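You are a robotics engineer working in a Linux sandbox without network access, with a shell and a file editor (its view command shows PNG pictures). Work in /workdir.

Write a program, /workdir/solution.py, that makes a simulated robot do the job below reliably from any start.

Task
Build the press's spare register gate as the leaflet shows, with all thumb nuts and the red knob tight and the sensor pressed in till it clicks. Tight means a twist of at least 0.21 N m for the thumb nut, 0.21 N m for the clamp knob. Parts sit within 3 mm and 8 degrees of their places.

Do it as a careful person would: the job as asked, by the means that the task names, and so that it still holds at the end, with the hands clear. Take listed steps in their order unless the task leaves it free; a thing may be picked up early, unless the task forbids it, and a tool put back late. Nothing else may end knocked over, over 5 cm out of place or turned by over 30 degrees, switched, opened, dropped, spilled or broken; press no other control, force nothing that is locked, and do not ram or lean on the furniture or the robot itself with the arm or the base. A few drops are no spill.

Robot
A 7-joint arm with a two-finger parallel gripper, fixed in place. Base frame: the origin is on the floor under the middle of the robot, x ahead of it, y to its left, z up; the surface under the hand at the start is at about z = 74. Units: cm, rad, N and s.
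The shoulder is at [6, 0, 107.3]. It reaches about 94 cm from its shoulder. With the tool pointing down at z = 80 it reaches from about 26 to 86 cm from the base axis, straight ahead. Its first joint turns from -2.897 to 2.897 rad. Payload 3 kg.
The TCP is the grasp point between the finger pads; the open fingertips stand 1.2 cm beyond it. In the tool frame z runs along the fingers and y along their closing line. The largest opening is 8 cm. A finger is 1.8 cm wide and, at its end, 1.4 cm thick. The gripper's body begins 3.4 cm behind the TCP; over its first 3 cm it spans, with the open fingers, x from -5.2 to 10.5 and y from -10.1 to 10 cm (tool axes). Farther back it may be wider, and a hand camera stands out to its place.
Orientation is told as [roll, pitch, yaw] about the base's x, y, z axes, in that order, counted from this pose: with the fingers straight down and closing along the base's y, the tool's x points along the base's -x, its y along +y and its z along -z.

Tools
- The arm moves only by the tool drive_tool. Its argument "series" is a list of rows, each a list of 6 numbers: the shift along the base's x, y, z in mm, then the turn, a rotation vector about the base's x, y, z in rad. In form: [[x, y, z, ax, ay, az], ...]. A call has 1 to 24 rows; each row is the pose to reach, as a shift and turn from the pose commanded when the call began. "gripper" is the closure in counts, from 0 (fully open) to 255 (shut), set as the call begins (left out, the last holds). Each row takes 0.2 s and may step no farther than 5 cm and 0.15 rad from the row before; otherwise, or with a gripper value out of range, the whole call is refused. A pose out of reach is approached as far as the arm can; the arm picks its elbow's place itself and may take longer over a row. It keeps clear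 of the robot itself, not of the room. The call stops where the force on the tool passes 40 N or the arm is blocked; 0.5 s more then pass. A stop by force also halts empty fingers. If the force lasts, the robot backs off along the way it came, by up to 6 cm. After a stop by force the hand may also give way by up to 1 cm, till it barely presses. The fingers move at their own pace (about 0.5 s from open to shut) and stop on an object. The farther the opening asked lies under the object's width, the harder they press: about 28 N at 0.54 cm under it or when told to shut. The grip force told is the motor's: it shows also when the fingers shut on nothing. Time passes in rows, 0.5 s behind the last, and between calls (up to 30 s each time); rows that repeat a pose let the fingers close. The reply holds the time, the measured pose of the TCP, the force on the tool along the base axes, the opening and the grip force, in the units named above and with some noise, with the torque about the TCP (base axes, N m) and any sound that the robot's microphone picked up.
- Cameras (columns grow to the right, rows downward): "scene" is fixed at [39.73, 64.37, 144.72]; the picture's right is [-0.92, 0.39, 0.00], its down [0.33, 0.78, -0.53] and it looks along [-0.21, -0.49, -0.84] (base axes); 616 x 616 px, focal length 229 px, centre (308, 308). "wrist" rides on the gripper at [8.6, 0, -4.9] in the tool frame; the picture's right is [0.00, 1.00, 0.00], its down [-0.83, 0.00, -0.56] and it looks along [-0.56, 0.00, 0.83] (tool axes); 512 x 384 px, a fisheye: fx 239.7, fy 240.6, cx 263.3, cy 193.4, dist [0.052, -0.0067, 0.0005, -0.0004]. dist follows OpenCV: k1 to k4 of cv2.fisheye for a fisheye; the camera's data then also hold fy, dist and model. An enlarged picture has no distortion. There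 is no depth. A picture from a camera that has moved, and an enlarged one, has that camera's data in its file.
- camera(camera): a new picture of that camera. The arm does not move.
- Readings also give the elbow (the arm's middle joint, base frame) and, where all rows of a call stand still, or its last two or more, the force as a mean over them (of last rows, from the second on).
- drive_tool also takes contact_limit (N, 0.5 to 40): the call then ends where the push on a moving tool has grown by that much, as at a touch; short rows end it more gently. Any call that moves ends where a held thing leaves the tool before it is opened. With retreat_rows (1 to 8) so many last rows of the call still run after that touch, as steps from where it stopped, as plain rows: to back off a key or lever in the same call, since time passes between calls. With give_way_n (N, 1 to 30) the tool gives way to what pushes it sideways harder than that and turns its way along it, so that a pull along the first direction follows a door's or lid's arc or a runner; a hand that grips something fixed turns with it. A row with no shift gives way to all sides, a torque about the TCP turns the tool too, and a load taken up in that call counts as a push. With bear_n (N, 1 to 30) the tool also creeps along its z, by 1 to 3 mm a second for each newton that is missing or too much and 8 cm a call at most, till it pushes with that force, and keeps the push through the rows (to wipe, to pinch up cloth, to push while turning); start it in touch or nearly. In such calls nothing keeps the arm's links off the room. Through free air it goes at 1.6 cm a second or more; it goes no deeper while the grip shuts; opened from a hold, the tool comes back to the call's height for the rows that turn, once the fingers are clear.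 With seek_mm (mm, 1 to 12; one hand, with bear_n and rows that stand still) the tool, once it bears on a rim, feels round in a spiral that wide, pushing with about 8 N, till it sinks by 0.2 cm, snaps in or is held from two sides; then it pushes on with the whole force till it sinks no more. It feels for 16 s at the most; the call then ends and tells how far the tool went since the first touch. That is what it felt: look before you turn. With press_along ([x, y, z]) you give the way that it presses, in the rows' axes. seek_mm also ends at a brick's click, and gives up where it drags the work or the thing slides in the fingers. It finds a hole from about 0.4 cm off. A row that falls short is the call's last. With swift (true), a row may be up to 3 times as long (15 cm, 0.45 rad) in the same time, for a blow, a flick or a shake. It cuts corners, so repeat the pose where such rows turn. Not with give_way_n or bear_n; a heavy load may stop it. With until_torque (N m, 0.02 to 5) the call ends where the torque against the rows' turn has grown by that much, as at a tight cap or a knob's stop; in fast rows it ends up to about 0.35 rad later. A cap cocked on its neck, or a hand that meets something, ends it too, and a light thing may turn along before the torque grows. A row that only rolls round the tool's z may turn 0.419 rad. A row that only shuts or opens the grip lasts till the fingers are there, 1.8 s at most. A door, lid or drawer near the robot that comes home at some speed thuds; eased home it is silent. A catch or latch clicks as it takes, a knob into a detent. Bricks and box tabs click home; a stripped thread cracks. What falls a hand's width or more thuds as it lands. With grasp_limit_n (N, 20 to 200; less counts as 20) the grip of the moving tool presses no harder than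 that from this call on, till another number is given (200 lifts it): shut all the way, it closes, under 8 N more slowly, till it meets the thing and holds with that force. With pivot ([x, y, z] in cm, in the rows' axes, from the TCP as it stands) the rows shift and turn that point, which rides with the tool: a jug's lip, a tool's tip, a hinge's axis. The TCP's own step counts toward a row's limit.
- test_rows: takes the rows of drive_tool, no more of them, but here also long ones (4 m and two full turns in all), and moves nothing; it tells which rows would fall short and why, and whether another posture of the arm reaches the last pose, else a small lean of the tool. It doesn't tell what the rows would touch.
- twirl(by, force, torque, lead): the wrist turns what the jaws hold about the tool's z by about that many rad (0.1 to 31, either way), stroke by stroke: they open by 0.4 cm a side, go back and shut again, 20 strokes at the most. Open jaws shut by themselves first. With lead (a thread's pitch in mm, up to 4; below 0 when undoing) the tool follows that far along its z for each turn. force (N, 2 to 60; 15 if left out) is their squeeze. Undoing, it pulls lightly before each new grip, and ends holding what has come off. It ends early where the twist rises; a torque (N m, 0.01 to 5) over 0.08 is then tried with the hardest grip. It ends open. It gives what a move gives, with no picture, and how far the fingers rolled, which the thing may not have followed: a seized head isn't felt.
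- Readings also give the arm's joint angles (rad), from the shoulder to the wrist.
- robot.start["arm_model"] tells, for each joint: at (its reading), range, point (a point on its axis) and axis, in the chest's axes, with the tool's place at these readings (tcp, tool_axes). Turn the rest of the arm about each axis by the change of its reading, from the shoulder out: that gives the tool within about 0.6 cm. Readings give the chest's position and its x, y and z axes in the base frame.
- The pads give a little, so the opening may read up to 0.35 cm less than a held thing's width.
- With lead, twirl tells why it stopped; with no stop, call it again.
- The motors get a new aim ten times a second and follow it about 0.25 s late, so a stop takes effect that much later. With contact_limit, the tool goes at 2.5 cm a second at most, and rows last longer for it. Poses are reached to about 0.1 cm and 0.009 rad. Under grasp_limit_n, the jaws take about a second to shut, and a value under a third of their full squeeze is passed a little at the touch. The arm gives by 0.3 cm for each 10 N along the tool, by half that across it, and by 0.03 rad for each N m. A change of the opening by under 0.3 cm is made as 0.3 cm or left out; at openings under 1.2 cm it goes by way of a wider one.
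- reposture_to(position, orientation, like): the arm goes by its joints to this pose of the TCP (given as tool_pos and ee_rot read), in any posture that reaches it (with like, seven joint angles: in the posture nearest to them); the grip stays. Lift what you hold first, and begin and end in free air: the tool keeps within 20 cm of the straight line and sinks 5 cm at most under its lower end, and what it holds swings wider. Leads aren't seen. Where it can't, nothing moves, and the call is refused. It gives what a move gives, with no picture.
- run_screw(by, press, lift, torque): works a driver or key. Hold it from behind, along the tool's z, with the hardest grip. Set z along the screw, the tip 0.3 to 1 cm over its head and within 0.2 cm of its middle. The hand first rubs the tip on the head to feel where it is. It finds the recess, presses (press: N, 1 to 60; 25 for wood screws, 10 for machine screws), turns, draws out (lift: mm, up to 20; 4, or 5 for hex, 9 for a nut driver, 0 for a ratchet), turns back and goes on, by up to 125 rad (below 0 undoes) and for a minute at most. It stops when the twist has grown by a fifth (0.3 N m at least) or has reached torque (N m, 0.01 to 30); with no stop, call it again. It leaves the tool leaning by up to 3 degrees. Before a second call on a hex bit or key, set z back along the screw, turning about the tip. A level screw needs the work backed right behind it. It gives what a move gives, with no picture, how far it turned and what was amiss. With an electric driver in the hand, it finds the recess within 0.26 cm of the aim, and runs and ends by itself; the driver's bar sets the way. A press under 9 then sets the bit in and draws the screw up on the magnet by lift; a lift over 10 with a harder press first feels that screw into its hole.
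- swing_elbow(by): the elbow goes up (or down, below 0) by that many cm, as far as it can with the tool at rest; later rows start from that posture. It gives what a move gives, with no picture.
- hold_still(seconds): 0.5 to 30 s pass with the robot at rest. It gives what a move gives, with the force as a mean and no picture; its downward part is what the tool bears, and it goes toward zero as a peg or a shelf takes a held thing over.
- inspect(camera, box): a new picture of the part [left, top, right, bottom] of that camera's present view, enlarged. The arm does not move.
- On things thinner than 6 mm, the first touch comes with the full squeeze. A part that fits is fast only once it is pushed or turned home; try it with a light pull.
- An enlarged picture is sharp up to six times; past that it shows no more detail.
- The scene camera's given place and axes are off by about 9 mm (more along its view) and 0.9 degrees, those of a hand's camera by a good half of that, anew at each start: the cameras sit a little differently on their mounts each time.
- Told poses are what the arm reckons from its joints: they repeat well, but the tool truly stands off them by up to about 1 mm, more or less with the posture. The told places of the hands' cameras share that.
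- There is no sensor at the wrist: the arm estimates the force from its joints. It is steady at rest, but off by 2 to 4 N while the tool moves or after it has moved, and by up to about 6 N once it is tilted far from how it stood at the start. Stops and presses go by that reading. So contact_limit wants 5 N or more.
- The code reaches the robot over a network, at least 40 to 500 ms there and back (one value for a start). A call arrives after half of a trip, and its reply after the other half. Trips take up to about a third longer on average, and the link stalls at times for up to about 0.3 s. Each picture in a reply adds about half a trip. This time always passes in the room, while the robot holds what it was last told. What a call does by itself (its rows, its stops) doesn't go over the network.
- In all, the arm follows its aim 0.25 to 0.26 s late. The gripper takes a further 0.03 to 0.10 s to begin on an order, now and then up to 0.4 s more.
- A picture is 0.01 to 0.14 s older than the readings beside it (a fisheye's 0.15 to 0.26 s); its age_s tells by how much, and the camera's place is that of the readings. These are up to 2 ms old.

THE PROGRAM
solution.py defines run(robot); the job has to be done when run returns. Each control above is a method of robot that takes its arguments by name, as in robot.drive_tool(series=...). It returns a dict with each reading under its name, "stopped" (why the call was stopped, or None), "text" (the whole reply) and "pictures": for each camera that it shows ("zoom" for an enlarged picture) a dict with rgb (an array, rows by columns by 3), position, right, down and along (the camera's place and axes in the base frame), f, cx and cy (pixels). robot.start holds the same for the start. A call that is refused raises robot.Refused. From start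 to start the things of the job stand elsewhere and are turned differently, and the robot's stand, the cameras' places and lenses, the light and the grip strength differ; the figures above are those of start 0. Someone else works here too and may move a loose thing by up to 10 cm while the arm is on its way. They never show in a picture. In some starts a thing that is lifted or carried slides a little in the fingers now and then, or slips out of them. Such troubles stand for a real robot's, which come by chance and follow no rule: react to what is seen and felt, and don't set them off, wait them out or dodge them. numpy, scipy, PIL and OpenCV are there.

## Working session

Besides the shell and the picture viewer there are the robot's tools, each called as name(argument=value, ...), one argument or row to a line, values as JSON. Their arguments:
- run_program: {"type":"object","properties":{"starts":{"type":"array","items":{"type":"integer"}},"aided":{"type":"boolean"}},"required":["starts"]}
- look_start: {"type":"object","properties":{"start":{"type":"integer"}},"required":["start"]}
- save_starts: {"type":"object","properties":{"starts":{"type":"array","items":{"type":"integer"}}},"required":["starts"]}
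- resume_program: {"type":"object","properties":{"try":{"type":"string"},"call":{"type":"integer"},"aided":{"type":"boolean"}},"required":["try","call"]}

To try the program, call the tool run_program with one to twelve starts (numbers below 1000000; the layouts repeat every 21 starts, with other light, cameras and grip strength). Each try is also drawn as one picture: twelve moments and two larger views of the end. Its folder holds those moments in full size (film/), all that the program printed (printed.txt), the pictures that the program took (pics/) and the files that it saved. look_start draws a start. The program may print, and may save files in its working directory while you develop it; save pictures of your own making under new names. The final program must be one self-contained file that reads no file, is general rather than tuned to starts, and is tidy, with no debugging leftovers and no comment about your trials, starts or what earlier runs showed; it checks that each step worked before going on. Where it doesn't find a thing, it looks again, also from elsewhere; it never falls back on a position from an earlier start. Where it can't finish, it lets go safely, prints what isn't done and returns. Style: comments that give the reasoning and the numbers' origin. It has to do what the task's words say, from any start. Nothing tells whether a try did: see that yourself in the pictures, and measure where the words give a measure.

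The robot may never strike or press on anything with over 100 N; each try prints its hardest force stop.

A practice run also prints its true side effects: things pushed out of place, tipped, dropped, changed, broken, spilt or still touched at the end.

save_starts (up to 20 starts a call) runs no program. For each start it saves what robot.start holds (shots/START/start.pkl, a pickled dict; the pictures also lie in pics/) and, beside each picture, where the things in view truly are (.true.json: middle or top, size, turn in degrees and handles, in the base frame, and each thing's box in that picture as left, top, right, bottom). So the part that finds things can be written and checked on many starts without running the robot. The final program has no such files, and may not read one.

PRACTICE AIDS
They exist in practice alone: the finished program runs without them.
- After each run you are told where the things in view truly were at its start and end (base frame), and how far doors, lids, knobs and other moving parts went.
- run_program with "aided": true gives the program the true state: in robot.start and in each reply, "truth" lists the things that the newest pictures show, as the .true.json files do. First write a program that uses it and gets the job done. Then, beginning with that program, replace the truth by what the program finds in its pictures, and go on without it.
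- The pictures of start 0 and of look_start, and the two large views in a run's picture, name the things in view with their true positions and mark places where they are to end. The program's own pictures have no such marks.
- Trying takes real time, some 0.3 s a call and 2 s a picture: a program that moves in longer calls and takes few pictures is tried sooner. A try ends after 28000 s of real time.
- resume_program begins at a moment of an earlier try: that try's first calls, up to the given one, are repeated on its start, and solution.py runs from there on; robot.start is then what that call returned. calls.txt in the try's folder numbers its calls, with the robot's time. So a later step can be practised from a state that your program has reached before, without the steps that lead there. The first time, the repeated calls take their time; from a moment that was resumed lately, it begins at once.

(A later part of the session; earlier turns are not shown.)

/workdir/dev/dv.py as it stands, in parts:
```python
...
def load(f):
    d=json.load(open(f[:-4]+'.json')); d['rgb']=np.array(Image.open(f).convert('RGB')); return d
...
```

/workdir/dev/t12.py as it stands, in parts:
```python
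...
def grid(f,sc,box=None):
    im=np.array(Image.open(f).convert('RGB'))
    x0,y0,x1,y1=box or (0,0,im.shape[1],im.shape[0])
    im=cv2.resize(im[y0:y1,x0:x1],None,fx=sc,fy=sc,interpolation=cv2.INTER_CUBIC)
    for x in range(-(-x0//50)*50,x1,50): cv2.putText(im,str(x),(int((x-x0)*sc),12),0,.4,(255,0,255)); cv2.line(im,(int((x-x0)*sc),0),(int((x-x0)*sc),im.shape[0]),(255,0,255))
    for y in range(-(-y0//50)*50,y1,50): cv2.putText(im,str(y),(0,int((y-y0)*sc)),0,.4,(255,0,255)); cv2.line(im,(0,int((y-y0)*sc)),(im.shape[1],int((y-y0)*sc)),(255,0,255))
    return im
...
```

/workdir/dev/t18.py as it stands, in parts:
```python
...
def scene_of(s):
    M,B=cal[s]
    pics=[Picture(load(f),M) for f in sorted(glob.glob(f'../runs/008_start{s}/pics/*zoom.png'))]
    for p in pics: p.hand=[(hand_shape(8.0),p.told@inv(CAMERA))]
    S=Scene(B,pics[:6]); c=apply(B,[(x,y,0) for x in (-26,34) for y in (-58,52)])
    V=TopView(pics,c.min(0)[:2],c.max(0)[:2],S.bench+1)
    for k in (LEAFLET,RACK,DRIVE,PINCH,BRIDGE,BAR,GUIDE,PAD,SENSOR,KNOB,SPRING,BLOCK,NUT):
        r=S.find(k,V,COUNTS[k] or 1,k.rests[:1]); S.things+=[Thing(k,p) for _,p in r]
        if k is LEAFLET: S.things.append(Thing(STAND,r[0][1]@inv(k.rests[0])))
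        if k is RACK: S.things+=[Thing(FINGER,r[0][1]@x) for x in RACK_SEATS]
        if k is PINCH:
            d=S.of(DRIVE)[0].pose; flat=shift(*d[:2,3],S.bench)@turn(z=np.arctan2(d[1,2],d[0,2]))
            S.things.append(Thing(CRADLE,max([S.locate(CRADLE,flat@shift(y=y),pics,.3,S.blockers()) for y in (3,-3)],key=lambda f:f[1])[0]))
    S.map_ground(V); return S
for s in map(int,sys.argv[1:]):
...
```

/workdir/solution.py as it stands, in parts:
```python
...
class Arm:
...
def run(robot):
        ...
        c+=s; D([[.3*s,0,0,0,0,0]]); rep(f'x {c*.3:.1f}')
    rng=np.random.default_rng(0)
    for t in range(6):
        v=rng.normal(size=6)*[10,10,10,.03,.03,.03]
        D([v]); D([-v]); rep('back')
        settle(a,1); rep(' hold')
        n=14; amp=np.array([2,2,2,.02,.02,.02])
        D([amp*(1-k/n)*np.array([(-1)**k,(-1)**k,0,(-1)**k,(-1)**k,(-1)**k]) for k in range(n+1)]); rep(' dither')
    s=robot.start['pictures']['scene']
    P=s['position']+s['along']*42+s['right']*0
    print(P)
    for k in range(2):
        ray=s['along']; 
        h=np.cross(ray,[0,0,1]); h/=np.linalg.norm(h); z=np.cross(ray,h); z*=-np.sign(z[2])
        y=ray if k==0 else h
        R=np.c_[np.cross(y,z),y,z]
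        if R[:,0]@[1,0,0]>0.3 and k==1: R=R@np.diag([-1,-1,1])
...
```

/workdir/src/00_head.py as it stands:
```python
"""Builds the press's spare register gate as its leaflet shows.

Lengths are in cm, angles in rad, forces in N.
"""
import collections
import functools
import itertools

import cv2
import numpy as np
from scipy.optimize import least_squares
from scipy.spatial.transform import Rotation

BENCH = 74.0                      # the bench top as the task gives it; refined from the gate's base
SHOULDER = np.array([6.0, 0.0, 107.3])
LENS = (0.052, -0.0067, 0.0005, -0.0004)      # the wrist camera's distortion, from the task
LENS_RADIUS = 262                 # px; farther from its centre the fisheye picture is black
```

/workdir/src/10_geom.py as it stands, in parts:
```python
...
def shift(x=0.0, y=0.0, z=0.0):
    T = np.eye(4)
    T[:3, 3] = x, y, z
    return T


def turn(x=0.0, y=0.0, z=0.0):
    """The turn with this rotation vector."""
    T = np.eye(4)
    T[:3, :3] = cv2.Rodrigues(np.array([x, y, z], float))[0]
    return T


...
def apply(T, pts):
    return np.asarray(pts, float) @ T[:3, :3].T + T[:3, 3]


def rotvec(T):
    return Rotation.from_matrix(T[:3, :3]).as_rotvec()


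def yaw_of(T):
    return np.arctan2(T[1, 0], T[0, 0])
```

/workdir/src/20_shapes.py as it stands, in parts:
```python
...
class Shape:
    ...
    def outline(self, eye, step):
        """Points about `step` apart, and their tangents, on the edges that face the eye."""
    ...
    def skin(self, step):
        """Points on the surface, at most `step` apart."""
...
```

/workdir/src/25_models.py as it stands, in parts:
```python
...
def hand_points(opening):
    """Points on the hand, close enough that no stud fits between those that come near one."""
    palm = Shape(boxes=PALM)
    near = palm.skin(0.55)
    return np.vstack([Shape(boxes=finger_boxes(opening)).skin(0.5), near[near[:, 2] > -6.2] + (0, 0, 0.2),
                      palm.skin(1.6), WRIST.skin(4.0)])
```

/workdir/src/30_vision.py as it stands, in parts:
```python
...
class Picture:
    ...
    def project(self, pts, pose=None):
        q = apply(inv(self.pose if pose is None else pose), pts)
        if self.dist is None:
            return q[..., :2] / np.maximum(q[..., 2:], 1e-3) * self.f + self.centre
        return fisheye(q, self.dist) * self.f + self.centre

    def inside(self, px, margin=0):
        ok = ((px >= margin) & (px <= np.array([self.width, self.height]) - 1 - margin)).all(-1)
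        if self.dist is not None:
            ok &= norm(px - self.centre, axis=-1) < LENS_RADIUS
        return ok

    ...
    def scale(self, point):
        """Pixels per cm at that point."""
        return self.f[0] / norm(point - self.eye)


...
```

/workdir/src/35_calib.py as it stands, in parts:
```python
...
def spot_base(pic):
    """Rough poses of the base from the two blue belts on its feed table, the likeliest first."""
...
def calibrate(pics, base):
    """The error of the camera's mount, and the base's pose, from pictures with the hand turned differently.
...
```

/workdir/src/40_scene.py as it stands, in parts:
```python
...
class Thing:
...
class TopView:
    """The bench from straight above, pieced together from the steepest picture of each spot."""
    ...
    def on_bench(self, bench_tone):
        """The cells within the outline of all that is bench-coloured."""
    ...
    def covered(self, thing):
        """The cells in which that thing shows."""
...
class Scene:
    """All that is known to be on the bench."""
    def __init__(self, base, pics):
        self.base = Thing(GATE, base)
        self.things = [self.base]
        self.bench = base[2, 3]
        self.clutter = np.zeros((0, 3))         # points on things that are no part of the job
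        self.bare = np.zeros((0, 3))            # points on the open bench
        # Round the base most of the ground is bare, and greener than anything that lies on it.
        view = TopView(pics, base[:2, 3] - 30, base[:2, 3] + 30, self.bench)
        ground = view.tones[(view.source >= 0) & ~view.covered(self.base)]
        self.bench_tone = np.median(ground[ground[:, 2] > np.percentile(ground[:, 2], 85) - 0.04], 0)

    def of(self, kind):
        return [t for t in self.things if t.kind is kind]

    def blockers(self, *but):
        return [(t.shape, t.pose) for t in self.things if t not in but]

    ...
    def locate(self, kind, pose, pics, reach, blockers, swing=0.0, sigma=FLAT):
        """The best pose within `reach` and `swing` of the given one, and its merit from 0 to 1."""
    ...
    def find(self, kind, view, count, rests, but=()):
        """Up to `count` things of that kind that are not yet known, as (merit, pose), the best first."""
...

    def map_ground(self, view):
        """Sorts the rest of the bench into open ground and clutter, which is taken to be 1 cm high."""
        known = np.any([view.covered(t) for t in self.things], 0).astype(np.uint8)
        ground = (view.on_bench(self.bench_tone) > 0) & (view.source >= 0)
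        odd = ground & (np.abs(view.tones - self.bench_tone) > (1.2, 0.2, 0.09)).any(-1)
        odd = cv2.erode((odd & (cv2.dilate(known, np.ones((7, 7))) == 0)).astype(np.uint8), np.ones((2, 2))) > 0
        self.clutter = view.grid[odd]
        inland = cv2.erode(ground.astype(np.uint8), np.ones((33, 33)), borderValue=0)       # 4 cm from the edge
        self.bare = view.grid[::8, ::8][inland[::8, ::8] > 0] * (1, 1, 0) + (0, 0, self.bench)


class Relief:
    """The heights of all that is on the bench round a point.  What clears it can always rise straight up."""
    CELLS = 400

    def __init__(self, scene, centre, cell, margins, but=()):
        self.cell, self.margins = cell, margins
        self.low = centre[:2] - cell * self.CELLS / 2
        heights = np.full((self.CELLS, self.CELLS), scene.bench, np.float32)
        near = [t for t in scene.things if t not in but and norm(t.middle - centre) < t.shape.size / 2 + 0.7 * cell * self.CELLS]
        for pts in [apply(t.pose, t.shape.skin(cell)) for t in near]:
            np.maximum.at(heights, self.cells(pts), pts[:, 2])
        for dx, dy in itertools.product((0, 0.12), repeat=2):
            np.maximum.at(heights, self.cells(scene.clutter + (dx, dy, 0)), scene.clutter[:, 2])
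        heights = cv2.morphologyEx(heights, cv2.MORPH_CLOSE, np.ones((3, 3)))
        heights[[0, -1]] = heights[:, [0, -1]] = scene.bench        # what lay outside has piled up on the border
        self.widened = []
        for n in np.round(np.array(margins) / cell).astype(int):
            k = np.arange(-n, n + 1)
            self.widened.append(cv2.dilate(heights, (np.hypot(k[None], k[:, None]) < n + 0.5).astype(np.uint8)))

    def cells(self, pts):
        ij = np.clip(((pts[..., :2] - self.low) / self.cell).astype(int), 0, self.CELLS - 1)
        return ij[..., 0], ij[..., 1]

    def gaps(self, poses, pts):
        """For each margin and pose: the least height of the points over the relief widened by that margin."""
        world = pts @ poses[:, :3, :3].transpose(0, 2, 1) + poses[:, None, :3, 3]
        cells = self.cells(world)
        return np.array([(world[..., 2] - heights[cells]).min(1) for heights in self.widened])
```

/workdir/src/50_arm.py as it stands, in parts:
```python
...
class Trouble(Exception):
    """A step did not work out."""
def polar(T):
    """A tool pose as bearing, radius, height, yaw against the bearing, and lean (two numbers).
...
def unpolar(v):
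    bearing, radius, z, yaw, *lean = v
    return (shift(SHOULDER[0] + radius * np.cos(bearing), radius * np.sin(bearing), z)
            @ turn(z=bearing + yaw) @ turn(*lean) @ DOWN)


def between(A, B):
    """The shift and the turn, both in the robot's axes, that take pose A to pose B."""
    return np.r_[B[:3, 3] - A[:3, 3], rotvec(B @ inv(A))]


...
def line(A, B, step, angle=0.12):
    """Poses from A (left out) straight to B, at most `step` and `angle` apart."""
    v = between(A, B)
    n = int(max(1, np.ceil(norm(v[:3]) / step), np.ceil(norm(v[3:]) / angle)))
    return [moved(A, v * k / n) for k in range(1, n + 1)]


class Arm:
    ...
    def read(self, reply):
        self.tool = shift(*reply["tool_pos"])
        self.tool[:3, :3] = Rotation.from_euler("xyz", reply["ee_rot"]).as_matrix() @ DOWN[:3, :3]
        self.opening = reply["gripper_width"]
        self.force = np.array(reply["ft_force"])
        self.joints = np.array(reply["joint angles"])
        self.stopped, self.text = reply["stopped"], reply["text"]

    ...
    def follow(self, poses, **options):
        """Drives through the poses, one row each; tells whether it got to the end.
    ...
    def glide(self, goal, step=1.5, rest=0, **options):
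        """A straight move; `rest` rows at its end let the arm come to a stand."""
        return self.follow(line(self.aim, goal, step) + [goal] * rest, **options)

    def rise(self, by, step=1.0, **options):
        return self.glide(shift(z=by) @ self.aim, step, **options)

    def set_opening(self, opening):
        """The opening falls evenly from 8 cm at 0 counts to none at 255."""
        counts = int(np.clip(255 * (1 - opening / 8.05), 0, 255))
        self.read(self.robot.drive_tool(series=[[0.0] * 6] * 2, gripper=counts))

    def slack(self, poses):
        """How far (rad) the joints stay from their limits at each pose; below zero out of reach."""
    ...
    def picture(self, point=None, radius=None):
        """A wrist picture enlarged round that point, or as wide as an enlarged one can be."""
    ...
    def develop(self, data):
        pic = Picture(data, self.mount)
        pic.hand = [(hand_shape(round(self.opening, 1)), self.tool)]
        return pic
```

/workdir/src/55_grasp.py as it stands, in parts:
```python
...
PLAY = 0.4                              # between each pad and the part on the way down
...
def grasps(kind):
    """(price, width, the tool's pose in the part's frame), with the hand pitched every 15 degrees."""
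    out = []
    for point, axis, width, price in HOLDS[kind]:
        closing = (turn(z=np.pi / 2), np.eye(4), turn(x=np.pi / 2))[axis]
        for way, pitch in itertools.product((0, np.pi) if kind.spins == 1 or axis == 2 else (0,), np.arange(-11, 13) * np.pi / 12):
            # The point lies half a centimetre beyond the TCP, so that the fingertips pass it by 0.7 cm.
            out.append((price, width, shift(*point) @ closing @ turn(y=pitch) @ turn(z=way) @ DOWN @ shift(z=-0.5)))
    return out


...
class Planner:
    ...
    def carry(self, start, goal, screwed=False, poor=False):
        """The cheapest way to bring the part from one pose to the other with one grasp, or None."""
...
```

```bash
cd /workdir && python - <<'E'
s=open('src/55_grasp.py').read()
s=s.replace('''            # The point lies half a centimetre beyond the TCP, so that the fingertips pass it by 0.7 cm.
            out.append((price, width, shift(*point) @ closing @ turn(y=pitch) @ turn(z=way) @ DOWN @ shift(z=-0.5)))''','''            out.append((price, width, shift(*point) @ closing @ turn(y=pitch) @ turn(z=way) @ DOWN @ shift(z=-depth)))''')
s=s.replace('''    out = []
    for point, axis''','''    out = []
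    # How far the point lies beyond the TCP.  The drive roller goes so deep between the tables
    # that only the last of the fingers fits beside it.
    depth = 0.75 if kind is DRIVE else 0.5
    for point, axis''')
open('src/55_grasp.py','w').write(s)
s=open('src/40_scene.py').read()
old=s[s.index('    def map_ground'):s.index('class Relief')]
new='''    def map_clutter(self, view):
        """Notes what is neither bench nor a known thing, and takes it to be 1 cm high."""
        known = np.any([view.covered(t) for t in self.things], 0).astype(np.uint8)
        odd = (view.on_bench(self.bench_tone) > 0) & (np.abs(view.tones - self.bench_tone) > (1.2, 0.2, 0.09)).any(-1)
        odd &= (view.source >= 0) & (cv2.dilate(known, np.ones((7, 7))) == 0)
        stale = ((self.clutter[:, :2] > view.grid[0, 0, :2]) & (self.clutter[:, :2] < view.grid[-1, -1, :2])).all(1)
        self.clutter = np.vstack([self.clutter[~stale], view.grid[cv2.erode(odd.astype(np.uint8), np.ones((2, 2))) > 0]])

    def map_bench(self, view):
        """Notes spots, 2 cm apart, that lie at least 4 cm inside the bench's edge."""
        inland = cv2.erode(view.on_bench(self.bench_tone), np.ones((33, 33)), borderValue=0)
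        self.spots = view.grid[::8, ::8][inland[::8, ::8] > 0] * (1, 1, 0) + (0, 0, self.bench)


'''
s=s.replace(old,new).replace("        self.bare = np.zeros((0, 3))            # points on the open bench\n","        self.spots = np.zeros((0, 3))           # where a thing might be set down\n")
open('src/40_scene.py','w').write(s)
E
sed -i 's/S.map_ground(V)/S.map_clutter(V); S.map_bench(V)/' dev/t18.py
cat > src/60_survey.py <<'E'


# ---------------------------------------------------------------- getting about and looking round
# Turn against the base, pitch and distance of the views that calibrate the camera: turns of over a
# quarter circle show its sideways error, and the pitches its error in height.
CALIBRATION_VIEWS = ((-1.2, 0.1, 30), (0, 0.55, 29), (1.3, 0.1, 30), (2.6, 0.25, 29), (1.3, 0.45, 29), (0, 0, 32))
# Spots in the gate's frame whose pictures, each 40 cm wide, cover the bench within the arm's reach.
SURVEY_SPOTS = ((-4, 36), (14, 24), (14, -8), (18, -38), (-8, -42), (-12, -18), (-12, 10))


def view_pose(point, distance, yaw, pitch):
    """The tool's pose that has the point in the middle of the picture."""
    return shift(*point) @ turn(z=yaw) @ turn(y=pitch) @ DOWN @ shift(*-apply(CAMERA, (0, 0, distance)))


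class Surveyor:
    def __init__(self, robot):
        self.arm = Arm(robot)
        self.scene = None
        self.held, self.grip = None, None           # the thing in the hand, and its pose in the tool's frame

    def carried_points(self):
        pts = hand_points(round(self.arm.opening, 1))
        return pts if self.held is None else np.vstack([pts, apply(self.grip, self.held.shape.skin(0.6))])

    def travel(self, goal):
        """Straight up, over whatever is in the way with 1.5 cm to spare, and straight down."""
        arm = self.arm
        a, b = polar(arm.aim), polar(goal)
        # Rows of at most 4 cm and 0.13 rad.
        n = int(max(norm((b - a)[:3] * (max(a[1], b[1]), 1, 1)) / 4, (abs(b[0] + b[3] - a[0] - a[3]) + norm((b - a)[4:])) / 0.13)) + 1
        path = np.array([unpolar(v) for v in np.linspace(a, b, 3 * n + 1)])
        if self.scene is not None:
            relief = Relief(self.scene, self.scene.base.middle, 0.5, (1.5,), [self.held])
            need = path[:, 2, 3] + 1.5 - relief.gaps(path, self.carried_points())[0]
            need = np.maximum(path[:, 2, 3], maximum_filter1d(need, 5))
            path[:, 2, 3] = np.minimum(np.maximum.accumulate(need), np.maximum.accumulate(need[::-1])[::-1])
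        poses = [arm.aim]
        for k, corner in enumerate(list(path[::3]) + [goal]):
            if norm(between(poses[-1], corner)) > 0.05:
                # At either end the arm gets a row to catch up, so that it cuts no corner.
                poses += line(poses[-1], corner, 4.5, 0.14) if 0 < k <= n else [poses[-1]] * (k > 0) + line(poses[-1], corner, 2.5) + [corner]
        arm.follow(poses[1:] + [goal, goal])
        self.track()
        if norm(between(arm.tool, goal)) > 0.5:
            raise Trouble(f"the arm did not get where it should: {arm.stopped or 'out of reach'}")

    def track(self):
        if self.held is not None:
            self.held.pose = self.arm.tool @ self.grip

    def look_at(self, point, distance, radius, turns=(0, 0.8, -0.8, 1.6)):
        """A picture of that point from as steeply above as the arm can reach."""
        bearing = np.arctan2(point[1], point[0] - SHOULDER[0])
        options = [(0.3 * abs(a) - pitch, view_pose(point, distance, bearing + a, pitch))
                   for a in turns for pitch in (0.45, 0.25, 0.05, -0.15, -0.35)]
        poses = np.array([pose for _, pose in sorted(options, key=lambda o: o[0])])
        good = self.arm.slack(poses) > 0.2
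        if self.scene is not None:
            good &= Relief(self.scene, point, 0.5, (2.5,)).gaps(poses, self.carried_points())[0] > 2.5
        if not good.any():
            return None
        self.travel(poses[good.argmax()])
        return self.arm.picture(point, radius)

    def find_base(self):
        """Finds the base in the first picture, else in a sweep from side to side, and calibrates on it."""
        arm = self.arm
        for bearing in (None, 0, 0.6, 1.2, -0.6, -1.2):
            if bearing is None:
                pic = arm.develop(arm.robot.start["pictures"]["wrist"])
            else:
                self.travel(unpolar((bearing, 42, BENCH + 38, 0, 0, 0.2)))
                pic = arm.develop(arm.robot.camera(camera="wrist")["pictures"]["wrist"])
            found = spot_base(pic)
            if not found or found[0][1] < 0.45:
                continue
            base, pics = found[0][0], []
            for yaw, pitch, distance in CALIBRATION_VIEWS:
                middle = apply(base, (0, 0, 3))
                pose = view_pose(middle, distance, yaw_of(base) + yaw, pitch)
                if arm.slack(pose[None])[0] > 0.1:
                    self.travel(pose)
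                    pics.append(arm.picture(middle, 0.52 * distance))
            mount, base, misfit = calibrate(pics, base)
            note("calibrated", mount[:3, 3], base[:3, 3], misfit, len(pics))  # DEV
            if len(pics) >= 4 and misfit < 1.2:
                arm.mount, self.scene = mount, Scene(base, pics)
                return pics
        raise Trouble("the gate's base was not found")

    def survey(self, pics):
        scene = self.scene
        for spot in SURVEY_SPOTS:
            pics.append(self.look_at(apply(scene.base.pose, (*spot, 0)), 37, 18.5))
        corners = apply(scene.base.pose, [(x, y, 0) for x in (-28, 36) for y in (-60, 54)])[:, :2]
        view = TopView([p for p in pics if p], corners.min(0), corners.max(0), scene.bench + 1)
        # Large and boldly coloured things come first, and then no longer mislead the search for the others.
        for kind in (LEAFLET, RACK, DRIVE, PINCH, BRIDGE, BAR, GUIDE, PAD, SENSOR, KNOB, SPRING, BLOCK, NUT):
            for merit, pose in scene.find(kind, view, COUNTS[kind] or 1, kind.rests[:1]):
                note("found", kind.name, (inv(scene.base.pose) @ pose)[:3, 3], merit)  # DEV
                scene.add(kind, pose, view.pics)
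        scene.map_clutter(view)
        scene.map_bench(view)
E
python - <<'E'
s=open('/workdir/src/40_scene.py').read()
s=s.replace('''    def map_clutter''','''    def add(self, kind, pose, pics):
        """Notes a thing, and what belongs with it."""
        self.things.append(Thing(kind, pose))
        if kind is LEAFLET:
            self.things.append(Thing(STAND, pose @ inv(kind.rests[0])))
        if kind is RACK:
            fingers = [self.locate(FINGER, pose @ seat, pics, 0.4, self.blockers()) for seat in RACK_SEATS]
            self.things += [Thing(FINGER, finger) for finger, merit in fingers if merit > 0.2]
        if kind is PINCH and not self.of(CRADLE):
            under = shift(*pose[:2, 3], self.bench) @ turn(z=np.arctan2(pose[1, 2], pose[0, 2]))
            tries = [self.locate(CRADLE, under @ shift(y=3 * s), pics, 0.3, self.blockers()) for s in SIDES]
            self.things.append(Thing(CRADLE, max(tries, key=lambda t: t[1])[0]))

    def map_clutter''')
open('/workdir/src/40_scene.py','w').write(s)
s=open('/workdir/src/00_head.py').read()
s=s.replace('from scipy.optimize','from scipy.ndimage import maximum_filter1d\nfrom scipy.optimize')
open('/workdir/src/00_head.py','w').write(s)
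E
cat > src/70_job.py <<'E'


# ---------------------------------------------------------------- the job
class Job(Surveyor):
    def __init__(self, robot):
        super().__init__(robot)
        self.built = {}                 # seat's name: thing

    def carrier(self, seat):
        return self.scene.base if seat.on is None else self.built[seat.on]

    def goal(self, seat):
        return self.carrier(seat).pose @ seat.pose

    def take(self, thing, plan):
        arm, scene = self.arm, self.scene
        grasp = plan.pick @ plan.grasp
        arm.set_opening(plan.width + 2 * PLAY)
        self.travel(shift(z=10) @ thing.pose @ grasp)
        far = arm.picture(thing.middle, thing.shape.size / 2 + 3)
        thing.pose, merit = scene.locate(thing.kind, thing.pose, [far], 1.0, scene.blockers(thing))
        note("far", merit)  # DEV
        arm.glide(shift(z=2) @ thing.pose @ grasp @ shift(z=-2), 2.0, rest=2)
        near = arm.picture(thing.middle, thing.shape.size / 2 + 1)
        before = thing.pose  # DEV
        thing.pose, merit = fit(thing.shape, thing.pose, [far, near], np.array([0.3, 0.3, 0.15, 0.01, 0.01, 0.05]),
                                (0.25, 0.15, 0.08, 0.08), scene.blockers(thing))
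        note("near", merit, between(before, thing.pose), "low", apply(thing.pose, thing.shape.skin(0.5))[:, 2].min() - scene.bench)  # DEV
        show("take", [far, near], [thing])  # DEV
        tool = thing.pose @ grasp
        arm.follow(line(arm.aim, tool @ shift(z=-2), 0.5) + line(tool @ shift(z=-2), tool, 0.4), contact_limit=7)
        note("down", arm.stopped, between(tool, arm.tool), arm.force)  # DEV
        arm.set_opening(0)
        note("shut", arm.opening, plan.width, arm.force, arm.text[-200:])  # DEV
        # The jaws centre and square the part; the rest of its pose in the hand is as measured.
        off = inv(arm.tool) @ thing.pose @ grasp
        self.held, self.grip = thing, shift(off[0, 3], 0, off[2, 3]) @ turn(y=rotvec(off)[1]) @ inv(grasp)
        arm.follow(line(arm.aim, arm.aim @ shift(z=-0.5), 0.5) + line(arm.aim @ shift(z=-0.5), shift(z=3) @ arm.aim, 0.8))
        self.track()

    def insert(self, thing, seat, plan):
        arm, scene = self.arm, self.scene
        spin = plan.place @ inv(plan.pick)
        self.travel(shift(z=seat.entry + 1.0) @ self.goal(seat) @ spin @ inv(self.grip))
        wide, close = arm.picture(), arm.picture(thing.middle, min(thing.shape.size / 2 + 2.5, 7))
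        carrier = self.carrier(seat)
        before = carrier.pose
        local, merit = fit(carrier.shape, carrier.pose, [wide, close], np.array([0.15, 0.15, 0.1, 0.003, 0.003, 0.005]),
                           (0.25, 0.15, 0.08, 0.08), scene.blockers(carrier))
        note("carrier", merit, (inv(scene.base.pose) @ local @ seat.pose)[:3, 3] - (inv(scene.base.pose) @ before @ seat.pose)[:3, 3], between(before, local)[3:])  # DEV
        pose, merit = fit(thing.shape, thing.pose, [close], np.array([0.2, 0.1, 0.05, 0.01, 0.03, 0.01]),
                          (0.3, 0.2, 0.1, 0.06, 0.06), scene.blockers(thing), arm.tool)
        note("in hand", merit, between(self.grip, inv(arm.tool) @ pose))  # DEV
        self.grip = inv(arm.tool) @ pose
        self.track()
        show("hover", [wide, close], [thing, Thing(carrier.kind, local)])  # DEV
        tool = local @ seat.pose @ spin @ inv(self.grip)
        arm.glide(shift(z=seat.entry + 0.25) @ tool, 0.3, rest=2)
        note("over rim", between(shift(z=seat.entry + 0.25) @ tool, arm.tool), arm.force)  # DEV
        arm.glide(shift(z=-0.1) @ tool, 0.2, contact_limit=6)
        note("lowered", arm.stopped, between(tool, arm.tool), arm.force)  # DEV
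        self.track()
        if seat.kind in SCREWED:
            raise SystemExit  # DEV
        arm.set_opening(plan.width + 0.5)
        self.held, thing.seated, self.built[seat.name] = None, True, thing
        arm.rise(seat.entry + 3, rest=2)
        after = arm.picture(thing.middle, thing.shape.size / 2 + 2)
        thing.pose, merit = fit(thing.shape, self.goal(seat) @ spin, [after], np.array([0.2, 0.2, 0.05, 0.01, 0.01, 0.02]),
                                (0.3, 0.2, 0.1, 0.06), scene.blockers(thing))
        note("seated", merit, between(self.goal(seat) @ spin, thing.pose))  # DEV
        show("seated", [after], [thing])  # DEV
        thing.pose = thing.pose @ inv(spin)

    def install(self, seat):
        goal = self.goal(seat)
        plans = [(Planner(self.arm, self.scene, t).carry(t.pose, goal, seat.kind in SCREWED), t)
                 for t in self.scene.of(seat.kind) if not t.seated]
        plan, thing = min((p for p in plans if p[0]), key=lambda p: p[0].price)
        note("plan", plan.price, thing.middle)  # DEV
        self.take(thing, plan)
        self.insert(thing, seat, plan)

    def build(self):
        if self.scene is None:
            self.survey(self.find_base())
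        for seat in SEATS:
            if seat.name not in self.built:
                checkpoint(self, seat.name)  # DEV
                self.install(seat)


def run(robot):
    job = Job(robot)
    job = resumed(job)  # DEV
    job.build()
E
cat > src/90_dev.py <<'E'


# ---- development only
import copyreg, io, os, pickle, time, glob
from PIL import Image
np.set_printoptions(suppress=True, linewidth=220, precision=3)
KINDS = {k.name: k for k in list(globals().values()) if isinstance(k, Kind)}
STATE = dict(calls=0, time=0.0, shown=0, t0=time.time())


def note(*a):
    print(f"[{STATE['calls']} {STATE['time']:.0f}s]", *[round(float(x), 3) if isinstance(x, (float, np.floating)) else x for x in a], flush=True)


def show(name, pics, things):
    ims = []
    for p in pics:
        im = p.rgb.copy()
        for t in things:
            P, _ = t.shape.outline(apply(inv(t.pose), p.eye), 4 / p.scale(t.middle))
            W = apply(t.pose, P)
            u = p.project(W[apply(inv(p.pose), W)[:, 2] > 1])
            u = np.round(u[p.inside(u)]).astype(int)
            im[u[:, 1], u[:, 0]] = (255, 0, 255)
        ims.append(im)
    Image.fromarray(np.hstack(ims)).save(f"v{STATE['calls']:03d}_{name}.jpg", quality=92)


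class Counting:
    def __init__(self, robot):
        self.inner, self.start, self.Refused = robot, robot.start, robot.Refused

    def __getattr__(self, name):
        def call(**k):
            r = getattr(self.inner, name)(**k)
            STATE["calls"] += 1
            STATE["time"] = r.get("time", STATE["time"])
            return r
        return call


class Saver(pickle.Pickler):
    def persistent_id(self, o):
        if isinstance(o, Kind): return ("kind", o.name)
        if isinstance(o, Shape): return ("shape", next(k.name for k in KINDS.values() if k.shape is o))
        if isinstance(o, Counting): return ("robot", "")
        if isinstance(o, type) and o.__name__ in ("Thing", "Scene", "Arm", "Job", "Plan", "Seat"): return ("class", o.__name__)


def checkpoint(job, name):
    note("=====", name, f"real {time.time() - STATE['t0']:.0f}s")
    with open(f"state{STATE['calls']:03d}.pkl", "wb") as f:
        Saver(f).dump((STATE["calls"], job))


_Job = Job


def load_job(path, robot):
    class Loader(pickle.Unpickler):
        def persistent_load(self, pid):
            return {"kind": lambda n: KINDS[n], "shape": lambda n: KINDS[n].shape, "robot": lambda n: robot,
                    "class": lambda n: globals()[n]}[pid[0]](pid[1])
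    STATE["calls"], job = Loader(open(path, "rb")).load()
    return job


def resumed(job):
    return job


_run = run


def run(robot):
    global resumed, Job
    robot = Counting(robot)
    if "arm_model" not in robot.start or robot.start.get("time", 0) > 0:
        job = load_job(open("/workdir/dev/resume.txt").read().strip(), robot)
        Job = lambda r: job
    try:
        _run(robot)
    except SystemExit:
        note("exit")
    Job = _Job
E
cat > dev/build.sh <<'E'
#!/bin/bash
cd /workdir
if [ "$1" = final ]; then cat src/[0-8]*.py | grep -v '# DEV$' > solution.py; else cat src/[0-9]*.py > solution.py; fi
python -m py_compile solution.py && rm -rf __pycache__; wc -l solution.py
E
chmod +x dev/build.sh; dev/build.sh
```

```text
1380 solution.py
```

run_program(
  starts=[8],
)

```text
start 8: the program ran to its end; ended at 118 s after 57 calls; force stops 0; side effects: gate nut3 is still touched; picture: runs/011_start8/film.png
truly, at the start (base frame, cm): drive roller middle [8.2, 66.6, 76.6], turned 49.0 degrees; pinch roller middle [3.7, 70.5, 76.6], turned 49.0 degrees; bridge bar middle [18.4, 64.4, 74.6], turned 44.0 degrees; head stop bar middle [19.8, 53.3, 74.7], turned 46.0 degrees; stop finger middle [58.7, 35.8, 76.6], turned -32.0 degrees; stop finger middle [63.5, 32.8, 76.6], turned -32.0 degrees; stop finger middle [68.2, 29.8, 76.6], turned -32.0 degrees; stop finger middle [73.0, 26.8, 76.6], turned -32.0 degrees; bearing block middle [52.5, 49.1, 76.2], turned -140.0 degrees; pinch spring middle [60.6, 10.0, 75.0], turned -93.0 degrees; bearing block middle [40.4, 22.8, 76.2], turned 22.0 degrees; pinch spring middle [36.0, 16.5, 75.0], turned 40.0 degrees; side guide middle [56.6, 21.0, 74.7], turned 42.0 degrees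; jogger pad middle [56.3, 1.5, 75.1], turned 57.0 degrees; clamp knob middle [52.8, 13.6, 74.8], turned -150.0 degrees; sheet sensor middle [47.3, 25.9, 75.1], turned 0.0 degrees
truly, at the end (base frame, cm): drive roller middle [8.2, 66.6, 76.6], turned 49.0 degrees; pinch roller middle [3.7, 70.5, 76.6], turned 49.0 degrees; bridge bar middle [18.4, 64.4, 74.6], turned 44.0 degrees; head stop bar middle [41.8, 49.0, 76.7], turned -45.0 degrees; stop finger middle [58.7, 35.8, 76.6], turned -32.0 degrees; stop finger middle [63.5, 32.8, 76.6], turned -32.0 degrees; stop finger middle [68.2, 29.8, 76.6], turned -32.0 degrees; stop finger middle [73.0, 26.8, 76.6], turned -32.0 degrees; bearing block middle [52.5, 49.1, 76.2], turned -140.0 degrees; bearing block middle [40.4, 22.8, 76.2], turned 22.0 degrees; pinch spring middle [36.0, 16.5, 75.0], turned 40.0 degrees; side guide middle [56.6, 21.0, 74.7], turned 42.0 degrees; jogger pad middle [56.3, 1.5, 75.1], turned 57.0 degrees; clamp knob middle [52.8, 13.6, 74.8], turned -150.0 degrees; sheet sensor middle [47.3, 25.9, 75.1], turned 0.0 degrees; thumb nut middle [34.5, 25.1, 74.8], turned -87.0 degrees
] found side guide [ -2.645 -30.23   -0.013] 0.935
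[26 44s] found jogger pad [-16.711 -43.821  -0.005] 0.96
[26 44s] found sheet sensor [ -7.777 -18.213   1.091] 0.605
[26 44s] found clamp knob [-10.625 -32.657  -0.   ] 0.815
[26 44s] found pinch spring [-20.386 -18.764  -0.009] 1.0
[26 44s] found pinch spring [ -7.687 -40.845  -0.003] 0.965
[26 44s] found bearing block [14.396 -7.388  0.01 ] 0.786
[26 44s] found bearing block [-12.853 -17.358  -0.015] 0.636
[26 44s] found thumb nut [-14.612 -23.265   0.007] 0.944
[26 44s] found thumb nut [-18.42   -1.081   0.007] 0.908
[26 44s] found thumb nut [-15.344 -11.67    0.02 ] 0.816
[26 44s] found thumb nut [ 25.359 -34.106   0.015] 0.808
[26 44s] ===== head stop bar real 55s
[26 44s] plan 1.517 [19.644 53.428 74.656]
[30 72s] far 0.996
[32 74s] near 1.0 [-0.026  0.014  0.042  0.002 -0.     0.   ] low 0.06
[33 76s] down None [-0.    -0.03   0.03  -0.001 -0.001  0.002] [ 0.7  0.6 -0.8]
[34 78s] shut 2.76 2.8 [ 0.9  0.1 -0.7] 02, -1.941]
elbow: [28.41, 17.0, 123.8]
joints allow a turn about the tool's z of: [5.411, -1.745]
chest position: [0.01, -0.01, 107.29]
chest axes: [[1.0, 0.0, 0.0], [0.0, 1.0, 0.0], [0.0, 0.0, 1.0]]
[38 84s] carrier 0.831 [0.038 0.002 0.05 ] [-0.003  0.002  0.002]
[38 84s] in hand 0.932 [-0.082  0.058  0.004  0.002  0.    -0.001]
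[39 86s] over rim [-0.011 -0.036 -0.002  0.004 -0.002  0.003] [ 0.1 -0.1 -1.1]
[40 90s] lowered None [-0.001  0.064  0.048  0.004 -0.005  0.001] [0.6 1.4 2.2]
[43 94s] seated 0.918 [-0.006  0.104  0.039  0.     0.     0.003]
[43 94s] ===== left bar nut real 95s
[43 94s] plan 0.554 [43.147 17.509 74.737]
[46 100s] far 0.654
[48 102s] near 0.739 [ 0.041 -0.025  0.077  0.003 -0.007 -0.   ] low 0.102
[49 104s] down None [ 0.014 -0.022 -0.043  0.002  0.001 -0.003] [ 0.1 -0.2 -0.5]
[50 106s] shut 2.71 2.6 [ 0.1 -0.2 -0.4] 7, -0.782]
elbow: [26.69, 1.29, 132.52]
joints allow a turn about the tool's z of: [4.363, -3.142]
chest position: [0.01, -0.01, 107.29]
chest axes: [[1.0, 0.0, 0.0], [0.0, 1.0, 0.0], [0.0, 0.0, 1.0]]
[55 114s] carrier 0.835 [-0.058  0.025  0.052] [-0.001  0.001  0.   ]
[55 114s] in hand 0.729 [-0.03  -0.195  0.001 -0.003 -0.006 -0.   ]
[56 116s] over rim [ 0.025  0.036  0.011  0.001  0.    -0.002] [ 1.1 -1.   0.1]
[57 118s] lowered stopped in row 4: the force on the tool changed by as much as was asked; the commanded pose now lies on the row's line, as far along as the tool got [ 0.055  0.026  1.121  0.001  0.    -0.002] [ 1.6 -1.2  1.1]
[57 118s] exit
```

```bash
cd /workdir; ls; wc -l src/*; cat src/00_head.py src/10_geom.py src/20_shapes.py
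```

```text
dev
pics
runs
shots
solution.py
src
start0
view
   18 src/00_head.py
   49 src/10_geom.py
  118 src/20_shapes.py
  143 src/25_models.py
   24 src/27_seats.py
  188 src/30_vision.py
   68 src/35_calib.py
  220 src/40_scene.py
  138 src/50_arm.py
  129 src/55_grasp.py
  104 src/60_survey.py
   96 src/70_job.py
   85 src/90_dev.py
 1380 total
"""Builds the press's spare register gate as its leaflet shows.

Lengths are in cm, angles in rad, forces in N.
"""
import collections
import functools
import itertools

import cv2
import numpy as np
from scipy.ndimage import maximum_filter1d
from scipy.optimize import least_squares
from scipy.spatial.transform import Rotation

BENCH = 74.0                      # the bench top as the task gives it; refined from the gate's base
SHOULDER = np.array([6.0, 0.0, 107.3])
LENS = (0.052, -0.0067, 0.0005, -0.0004)      # the wrist camera's distortion, from the task
LENS_RADIUS = 262                 # px; farther from its centre the fisheye picture is black


# ---------------------------------------------------------------- poses (4 x 4, cm)
norm = np.linalg.norm


def unit(v):
    return np.asarray(v, float) / norm(v)


def wrap(a, period=2 * np.pi):
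    return (a + period / 2) % period - period / 2


def shift(x=0.0, y=0.0, z=0.0):
    T = np.eye(4)
    T[:3, 3] = x, y, z
    return T


def turn(x=0.0, y=0.0, z=0.0):
    """The turn with this rotation vector."""
    T = np.eye(4)
    T[:3, :3] = cv2.Rodrigues(np.array([x, y, z], float))[0]
    return T


def nudge(v):
    """Three shifts and a rotation vector as a pose."""
    return shift(*v[:3]) @ turn(*v[3:6])


def inv(T):
    out = np.eye(4)
    out[:3, :3] = T[:3, :3].T
    out[:3, 3] = -T[:3, :3].T @ T[:3, 3]
    return out


def apply(T, pts):
    return np.asarray(pts, float) @ T[:3, :3].T + T[:3, 3]


def rotvec(T):
    return Rotation.from_matrix(T[:3, :3]).as_rotvec()


def yaw_of(T):
    return np.arctan2(T[1, 0], T[0, 0])


# ---------------------------------------------------------------- shapes and their outlines
class Shape:
    """Boxes, round rods and marks on upward faces, in a thing's own frame."""

    def __init__(self, boxes=(), rods=(), rings=(), lines=(), hidden=(), slack=-0.02):
        self.boxes = [np.array(b, float).reshape(3, 2) for b in boxes]    # x0 x1 y0 y1 z0 z1
        self.rods = [tuple(map(float, r)) for r in rods]                  # x y radius z0 z1
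        self.rings = list(rings)                                          # x y z radius
        self.lines = [np.array(l, float).reshape(2, 3) for l in lines]    # both ends
        self.hidden = [np.array(b, float).reshape(3, 2) for b in hidden]  # hide things, show no edges
        self.slack = slack                                                # margin when it hides others
        self.solids = np.array(self.boxes + self.hidden
                               + [[(x - r, x + r), (y - r, y + r), (z0, z1)] for x, y, r, z0, z1 in self.rods])
        self.low, self.high = self.solids[:, :, 0].min(0), self.solids[:, :, 1].max(0)
        self.middle = (self.low + self.high) / 2
        self.size = norm(self.high - self.low)

    def outline(self, eye, step):
        """Points about `step` apart, and their tangents, on the edges that face the eye."""
        pts, tans = [], []

        def line(a, b):
            n = max(2, int(round(norm(b - a) / step)))
            pts.append(a + np.outer((np.arange(n) + 0.5) / n, b - a))
            tans.append(np.tile(unit(b - a), (n, 1)))

        def ring(x, y, z, r, whole):
            n = max(10, int(round(2 * np.pi * r / step)))
            a = (np.arange(n) + 0.5) * 2 * np.pi / n
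            c, s = np.cos(a), np.sin(a)
            keep = np.full(n, True) if whole else (eye[0] - x) * c + (eye[1] - y) * s > r
            pts.append(np.c_[x + r * c, y + r * s, np.full(n, z)][keep])
            tans.append(np.c_[-s, c, 0 * c][keep])

        for box in self.boxes:
            for k in range(3):
                i, j = (k + 1) % 3, (k + 2) % 3
                for si in (0, 1):
                    for sj in (0, 1):
                        if (eye[i] > box[i, si]) == si or (eye[j] > box[j, sj]) == sj:
                            a, b = np.zeros(3), np.zeros(3)
                            a[i] = b[i] = box[i, si]
                            a[j] = b[j] = box[j, sj]
                            a[k], b[k] = box[k]
                            line(a, b)
        for x, y, r, z0, z1 in self.rods:
            ring(x, y, z1, r, eye[2] > z1)
            ring(x, y, z0, r, eye[2] < z0)
            away = np.hypot(eye[0] - x, eye[1] - y)
            if away > 1.05 * r:
                for side in (-1, 1):
                    a = np.arctan2(eye[1] - y, eye[0] - x) + side * np.arccos(r / away)
                    line(np.array([x + r * np.cos(a), y + r * np.sin(a), z0]),
                         np.array([x + r * np.cos(a), y + r * np.sin(a), z1]))
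        for x, y, z, r in self.rings:
            if eye[2] > z:
                ring(x, y, z, r, True)
        for a, b in self.lines:
            if eye[2] > min(a[2], b[2]):
                line(a, b)
        pts, tans = np.vstack(pts), np.vstack(tans)
        seen = ~self.hides(pts, eye)
        return pts[seen], tans[seen]

    def hides(self, pts, eye, grow=-0.02):
        """Which of the points lie behind the shape, grown by `grow`, for this eye."""
        d = eye - pts
        d = np.where(np.abs(d) < 1e-9, 1e-9, d)
        hit = np.zeros(len(pts), bool)
        for box in self.boxes + self.hidden:
            t0, t1 = (box[:, 0] - grow - pts) / d, (box[:, 1] + grow - pts) / d
            hit |= np.maximum(np.minimum(t0, t1).max(1), 0) < np.minimum(np.maximum(t0, t1).min(1), 1)
        a = (d[:, :2] ** 2).sum(1)
        for x, y, r, z0, z1 in self.rods:
            o = pts[:, :2] - (x, y)
            mid = -(o * d[:, :2]).sum(1) / a
            half = np.sqrt(np.maximum(mid ** 2 - ((o ** 2).sum(1) - (r + grow) ** 2) / a, 0))
            t0, t1 = (z0 - grow - pts[:, 2]) / d[:, 2], (z1 + grow - pts[:, 2]) / d[:, 2]
            hit |= (np.maximum(np.maximum(mid - half, np.minimum(t0, t1)), 0)
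                    < np.minimum(np.minimum(mid + half, np.maximum(t0, t1)), 1))
        return hit

    def distance(self, pts):
        """How far each point is from the shape; below zero inside."""
        best = np.full(len(pts), np.inf)
        for box in self.boxes + self.hidden:
            out = np.abs(pts - box.mean(1)) - (box[:, 1] - box[:, 0]) / 2
            best = np.minimum(best, norm(np.maximum(out, 0), axis=1) + np.minimum(out.max(1), 0))
        for x, y, r, z0, z1 in self.rods:
            side, end = np.hypot(pts[:, 0] - x, pts[:, 1] - y) - r, np.abs(pts[:, 2] - (z0 + z1) / 2) - (z1 - z0) / 2
            best = np.minimum(best, np.hypot(np.maximum(side, 0), np.maximum(end, 0))
                              + np.minimum(np.maximum(side, end), 0))
        return best

    @functools.cache
    def skin(self, step):
        """Points on the surface, at most `step` apart."""
        def ticks(a, b):
            return np.linspace(a, b, int(np.ceil((b - a) / step)) + 1)

        pts = []
        for box in self.boxes + self.hidden:
            grid = np.stack(np.meshgrid(*(ticks(*ends) for ends in box)), -1).reshape(-1, 3)
            pts.append(grid[((grid == box[:, 0]) | (grid == box[:, 1])).any(1)])
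        for x, y, r, z0, z1 in self.rods:
            for radius in ticks(0, r):
                a = np.linspace(0, 2 * np.pi, max(8, int(8 * radius / step)), endpoint=False)
                pts += [np.c_[x + radius * np.cos(a), y + radius * np.sin(a), 0 * a + z]
                        for z in (ticks(z0, z1) if radius == r else (z0, z1))]
        pts = np.unique(np.vstack(pts), axis=0)
        return pts[self.distance(pts) > -0.01]


def rectangle(x0, x1, y0, y1, z):
    c = [(x0, y0, z), (x1, y0, z), (x1, y1, z), (x0, y1, z)]
    return [(c[k], c[(k + 1) % 4]) for k in range(4)]
```

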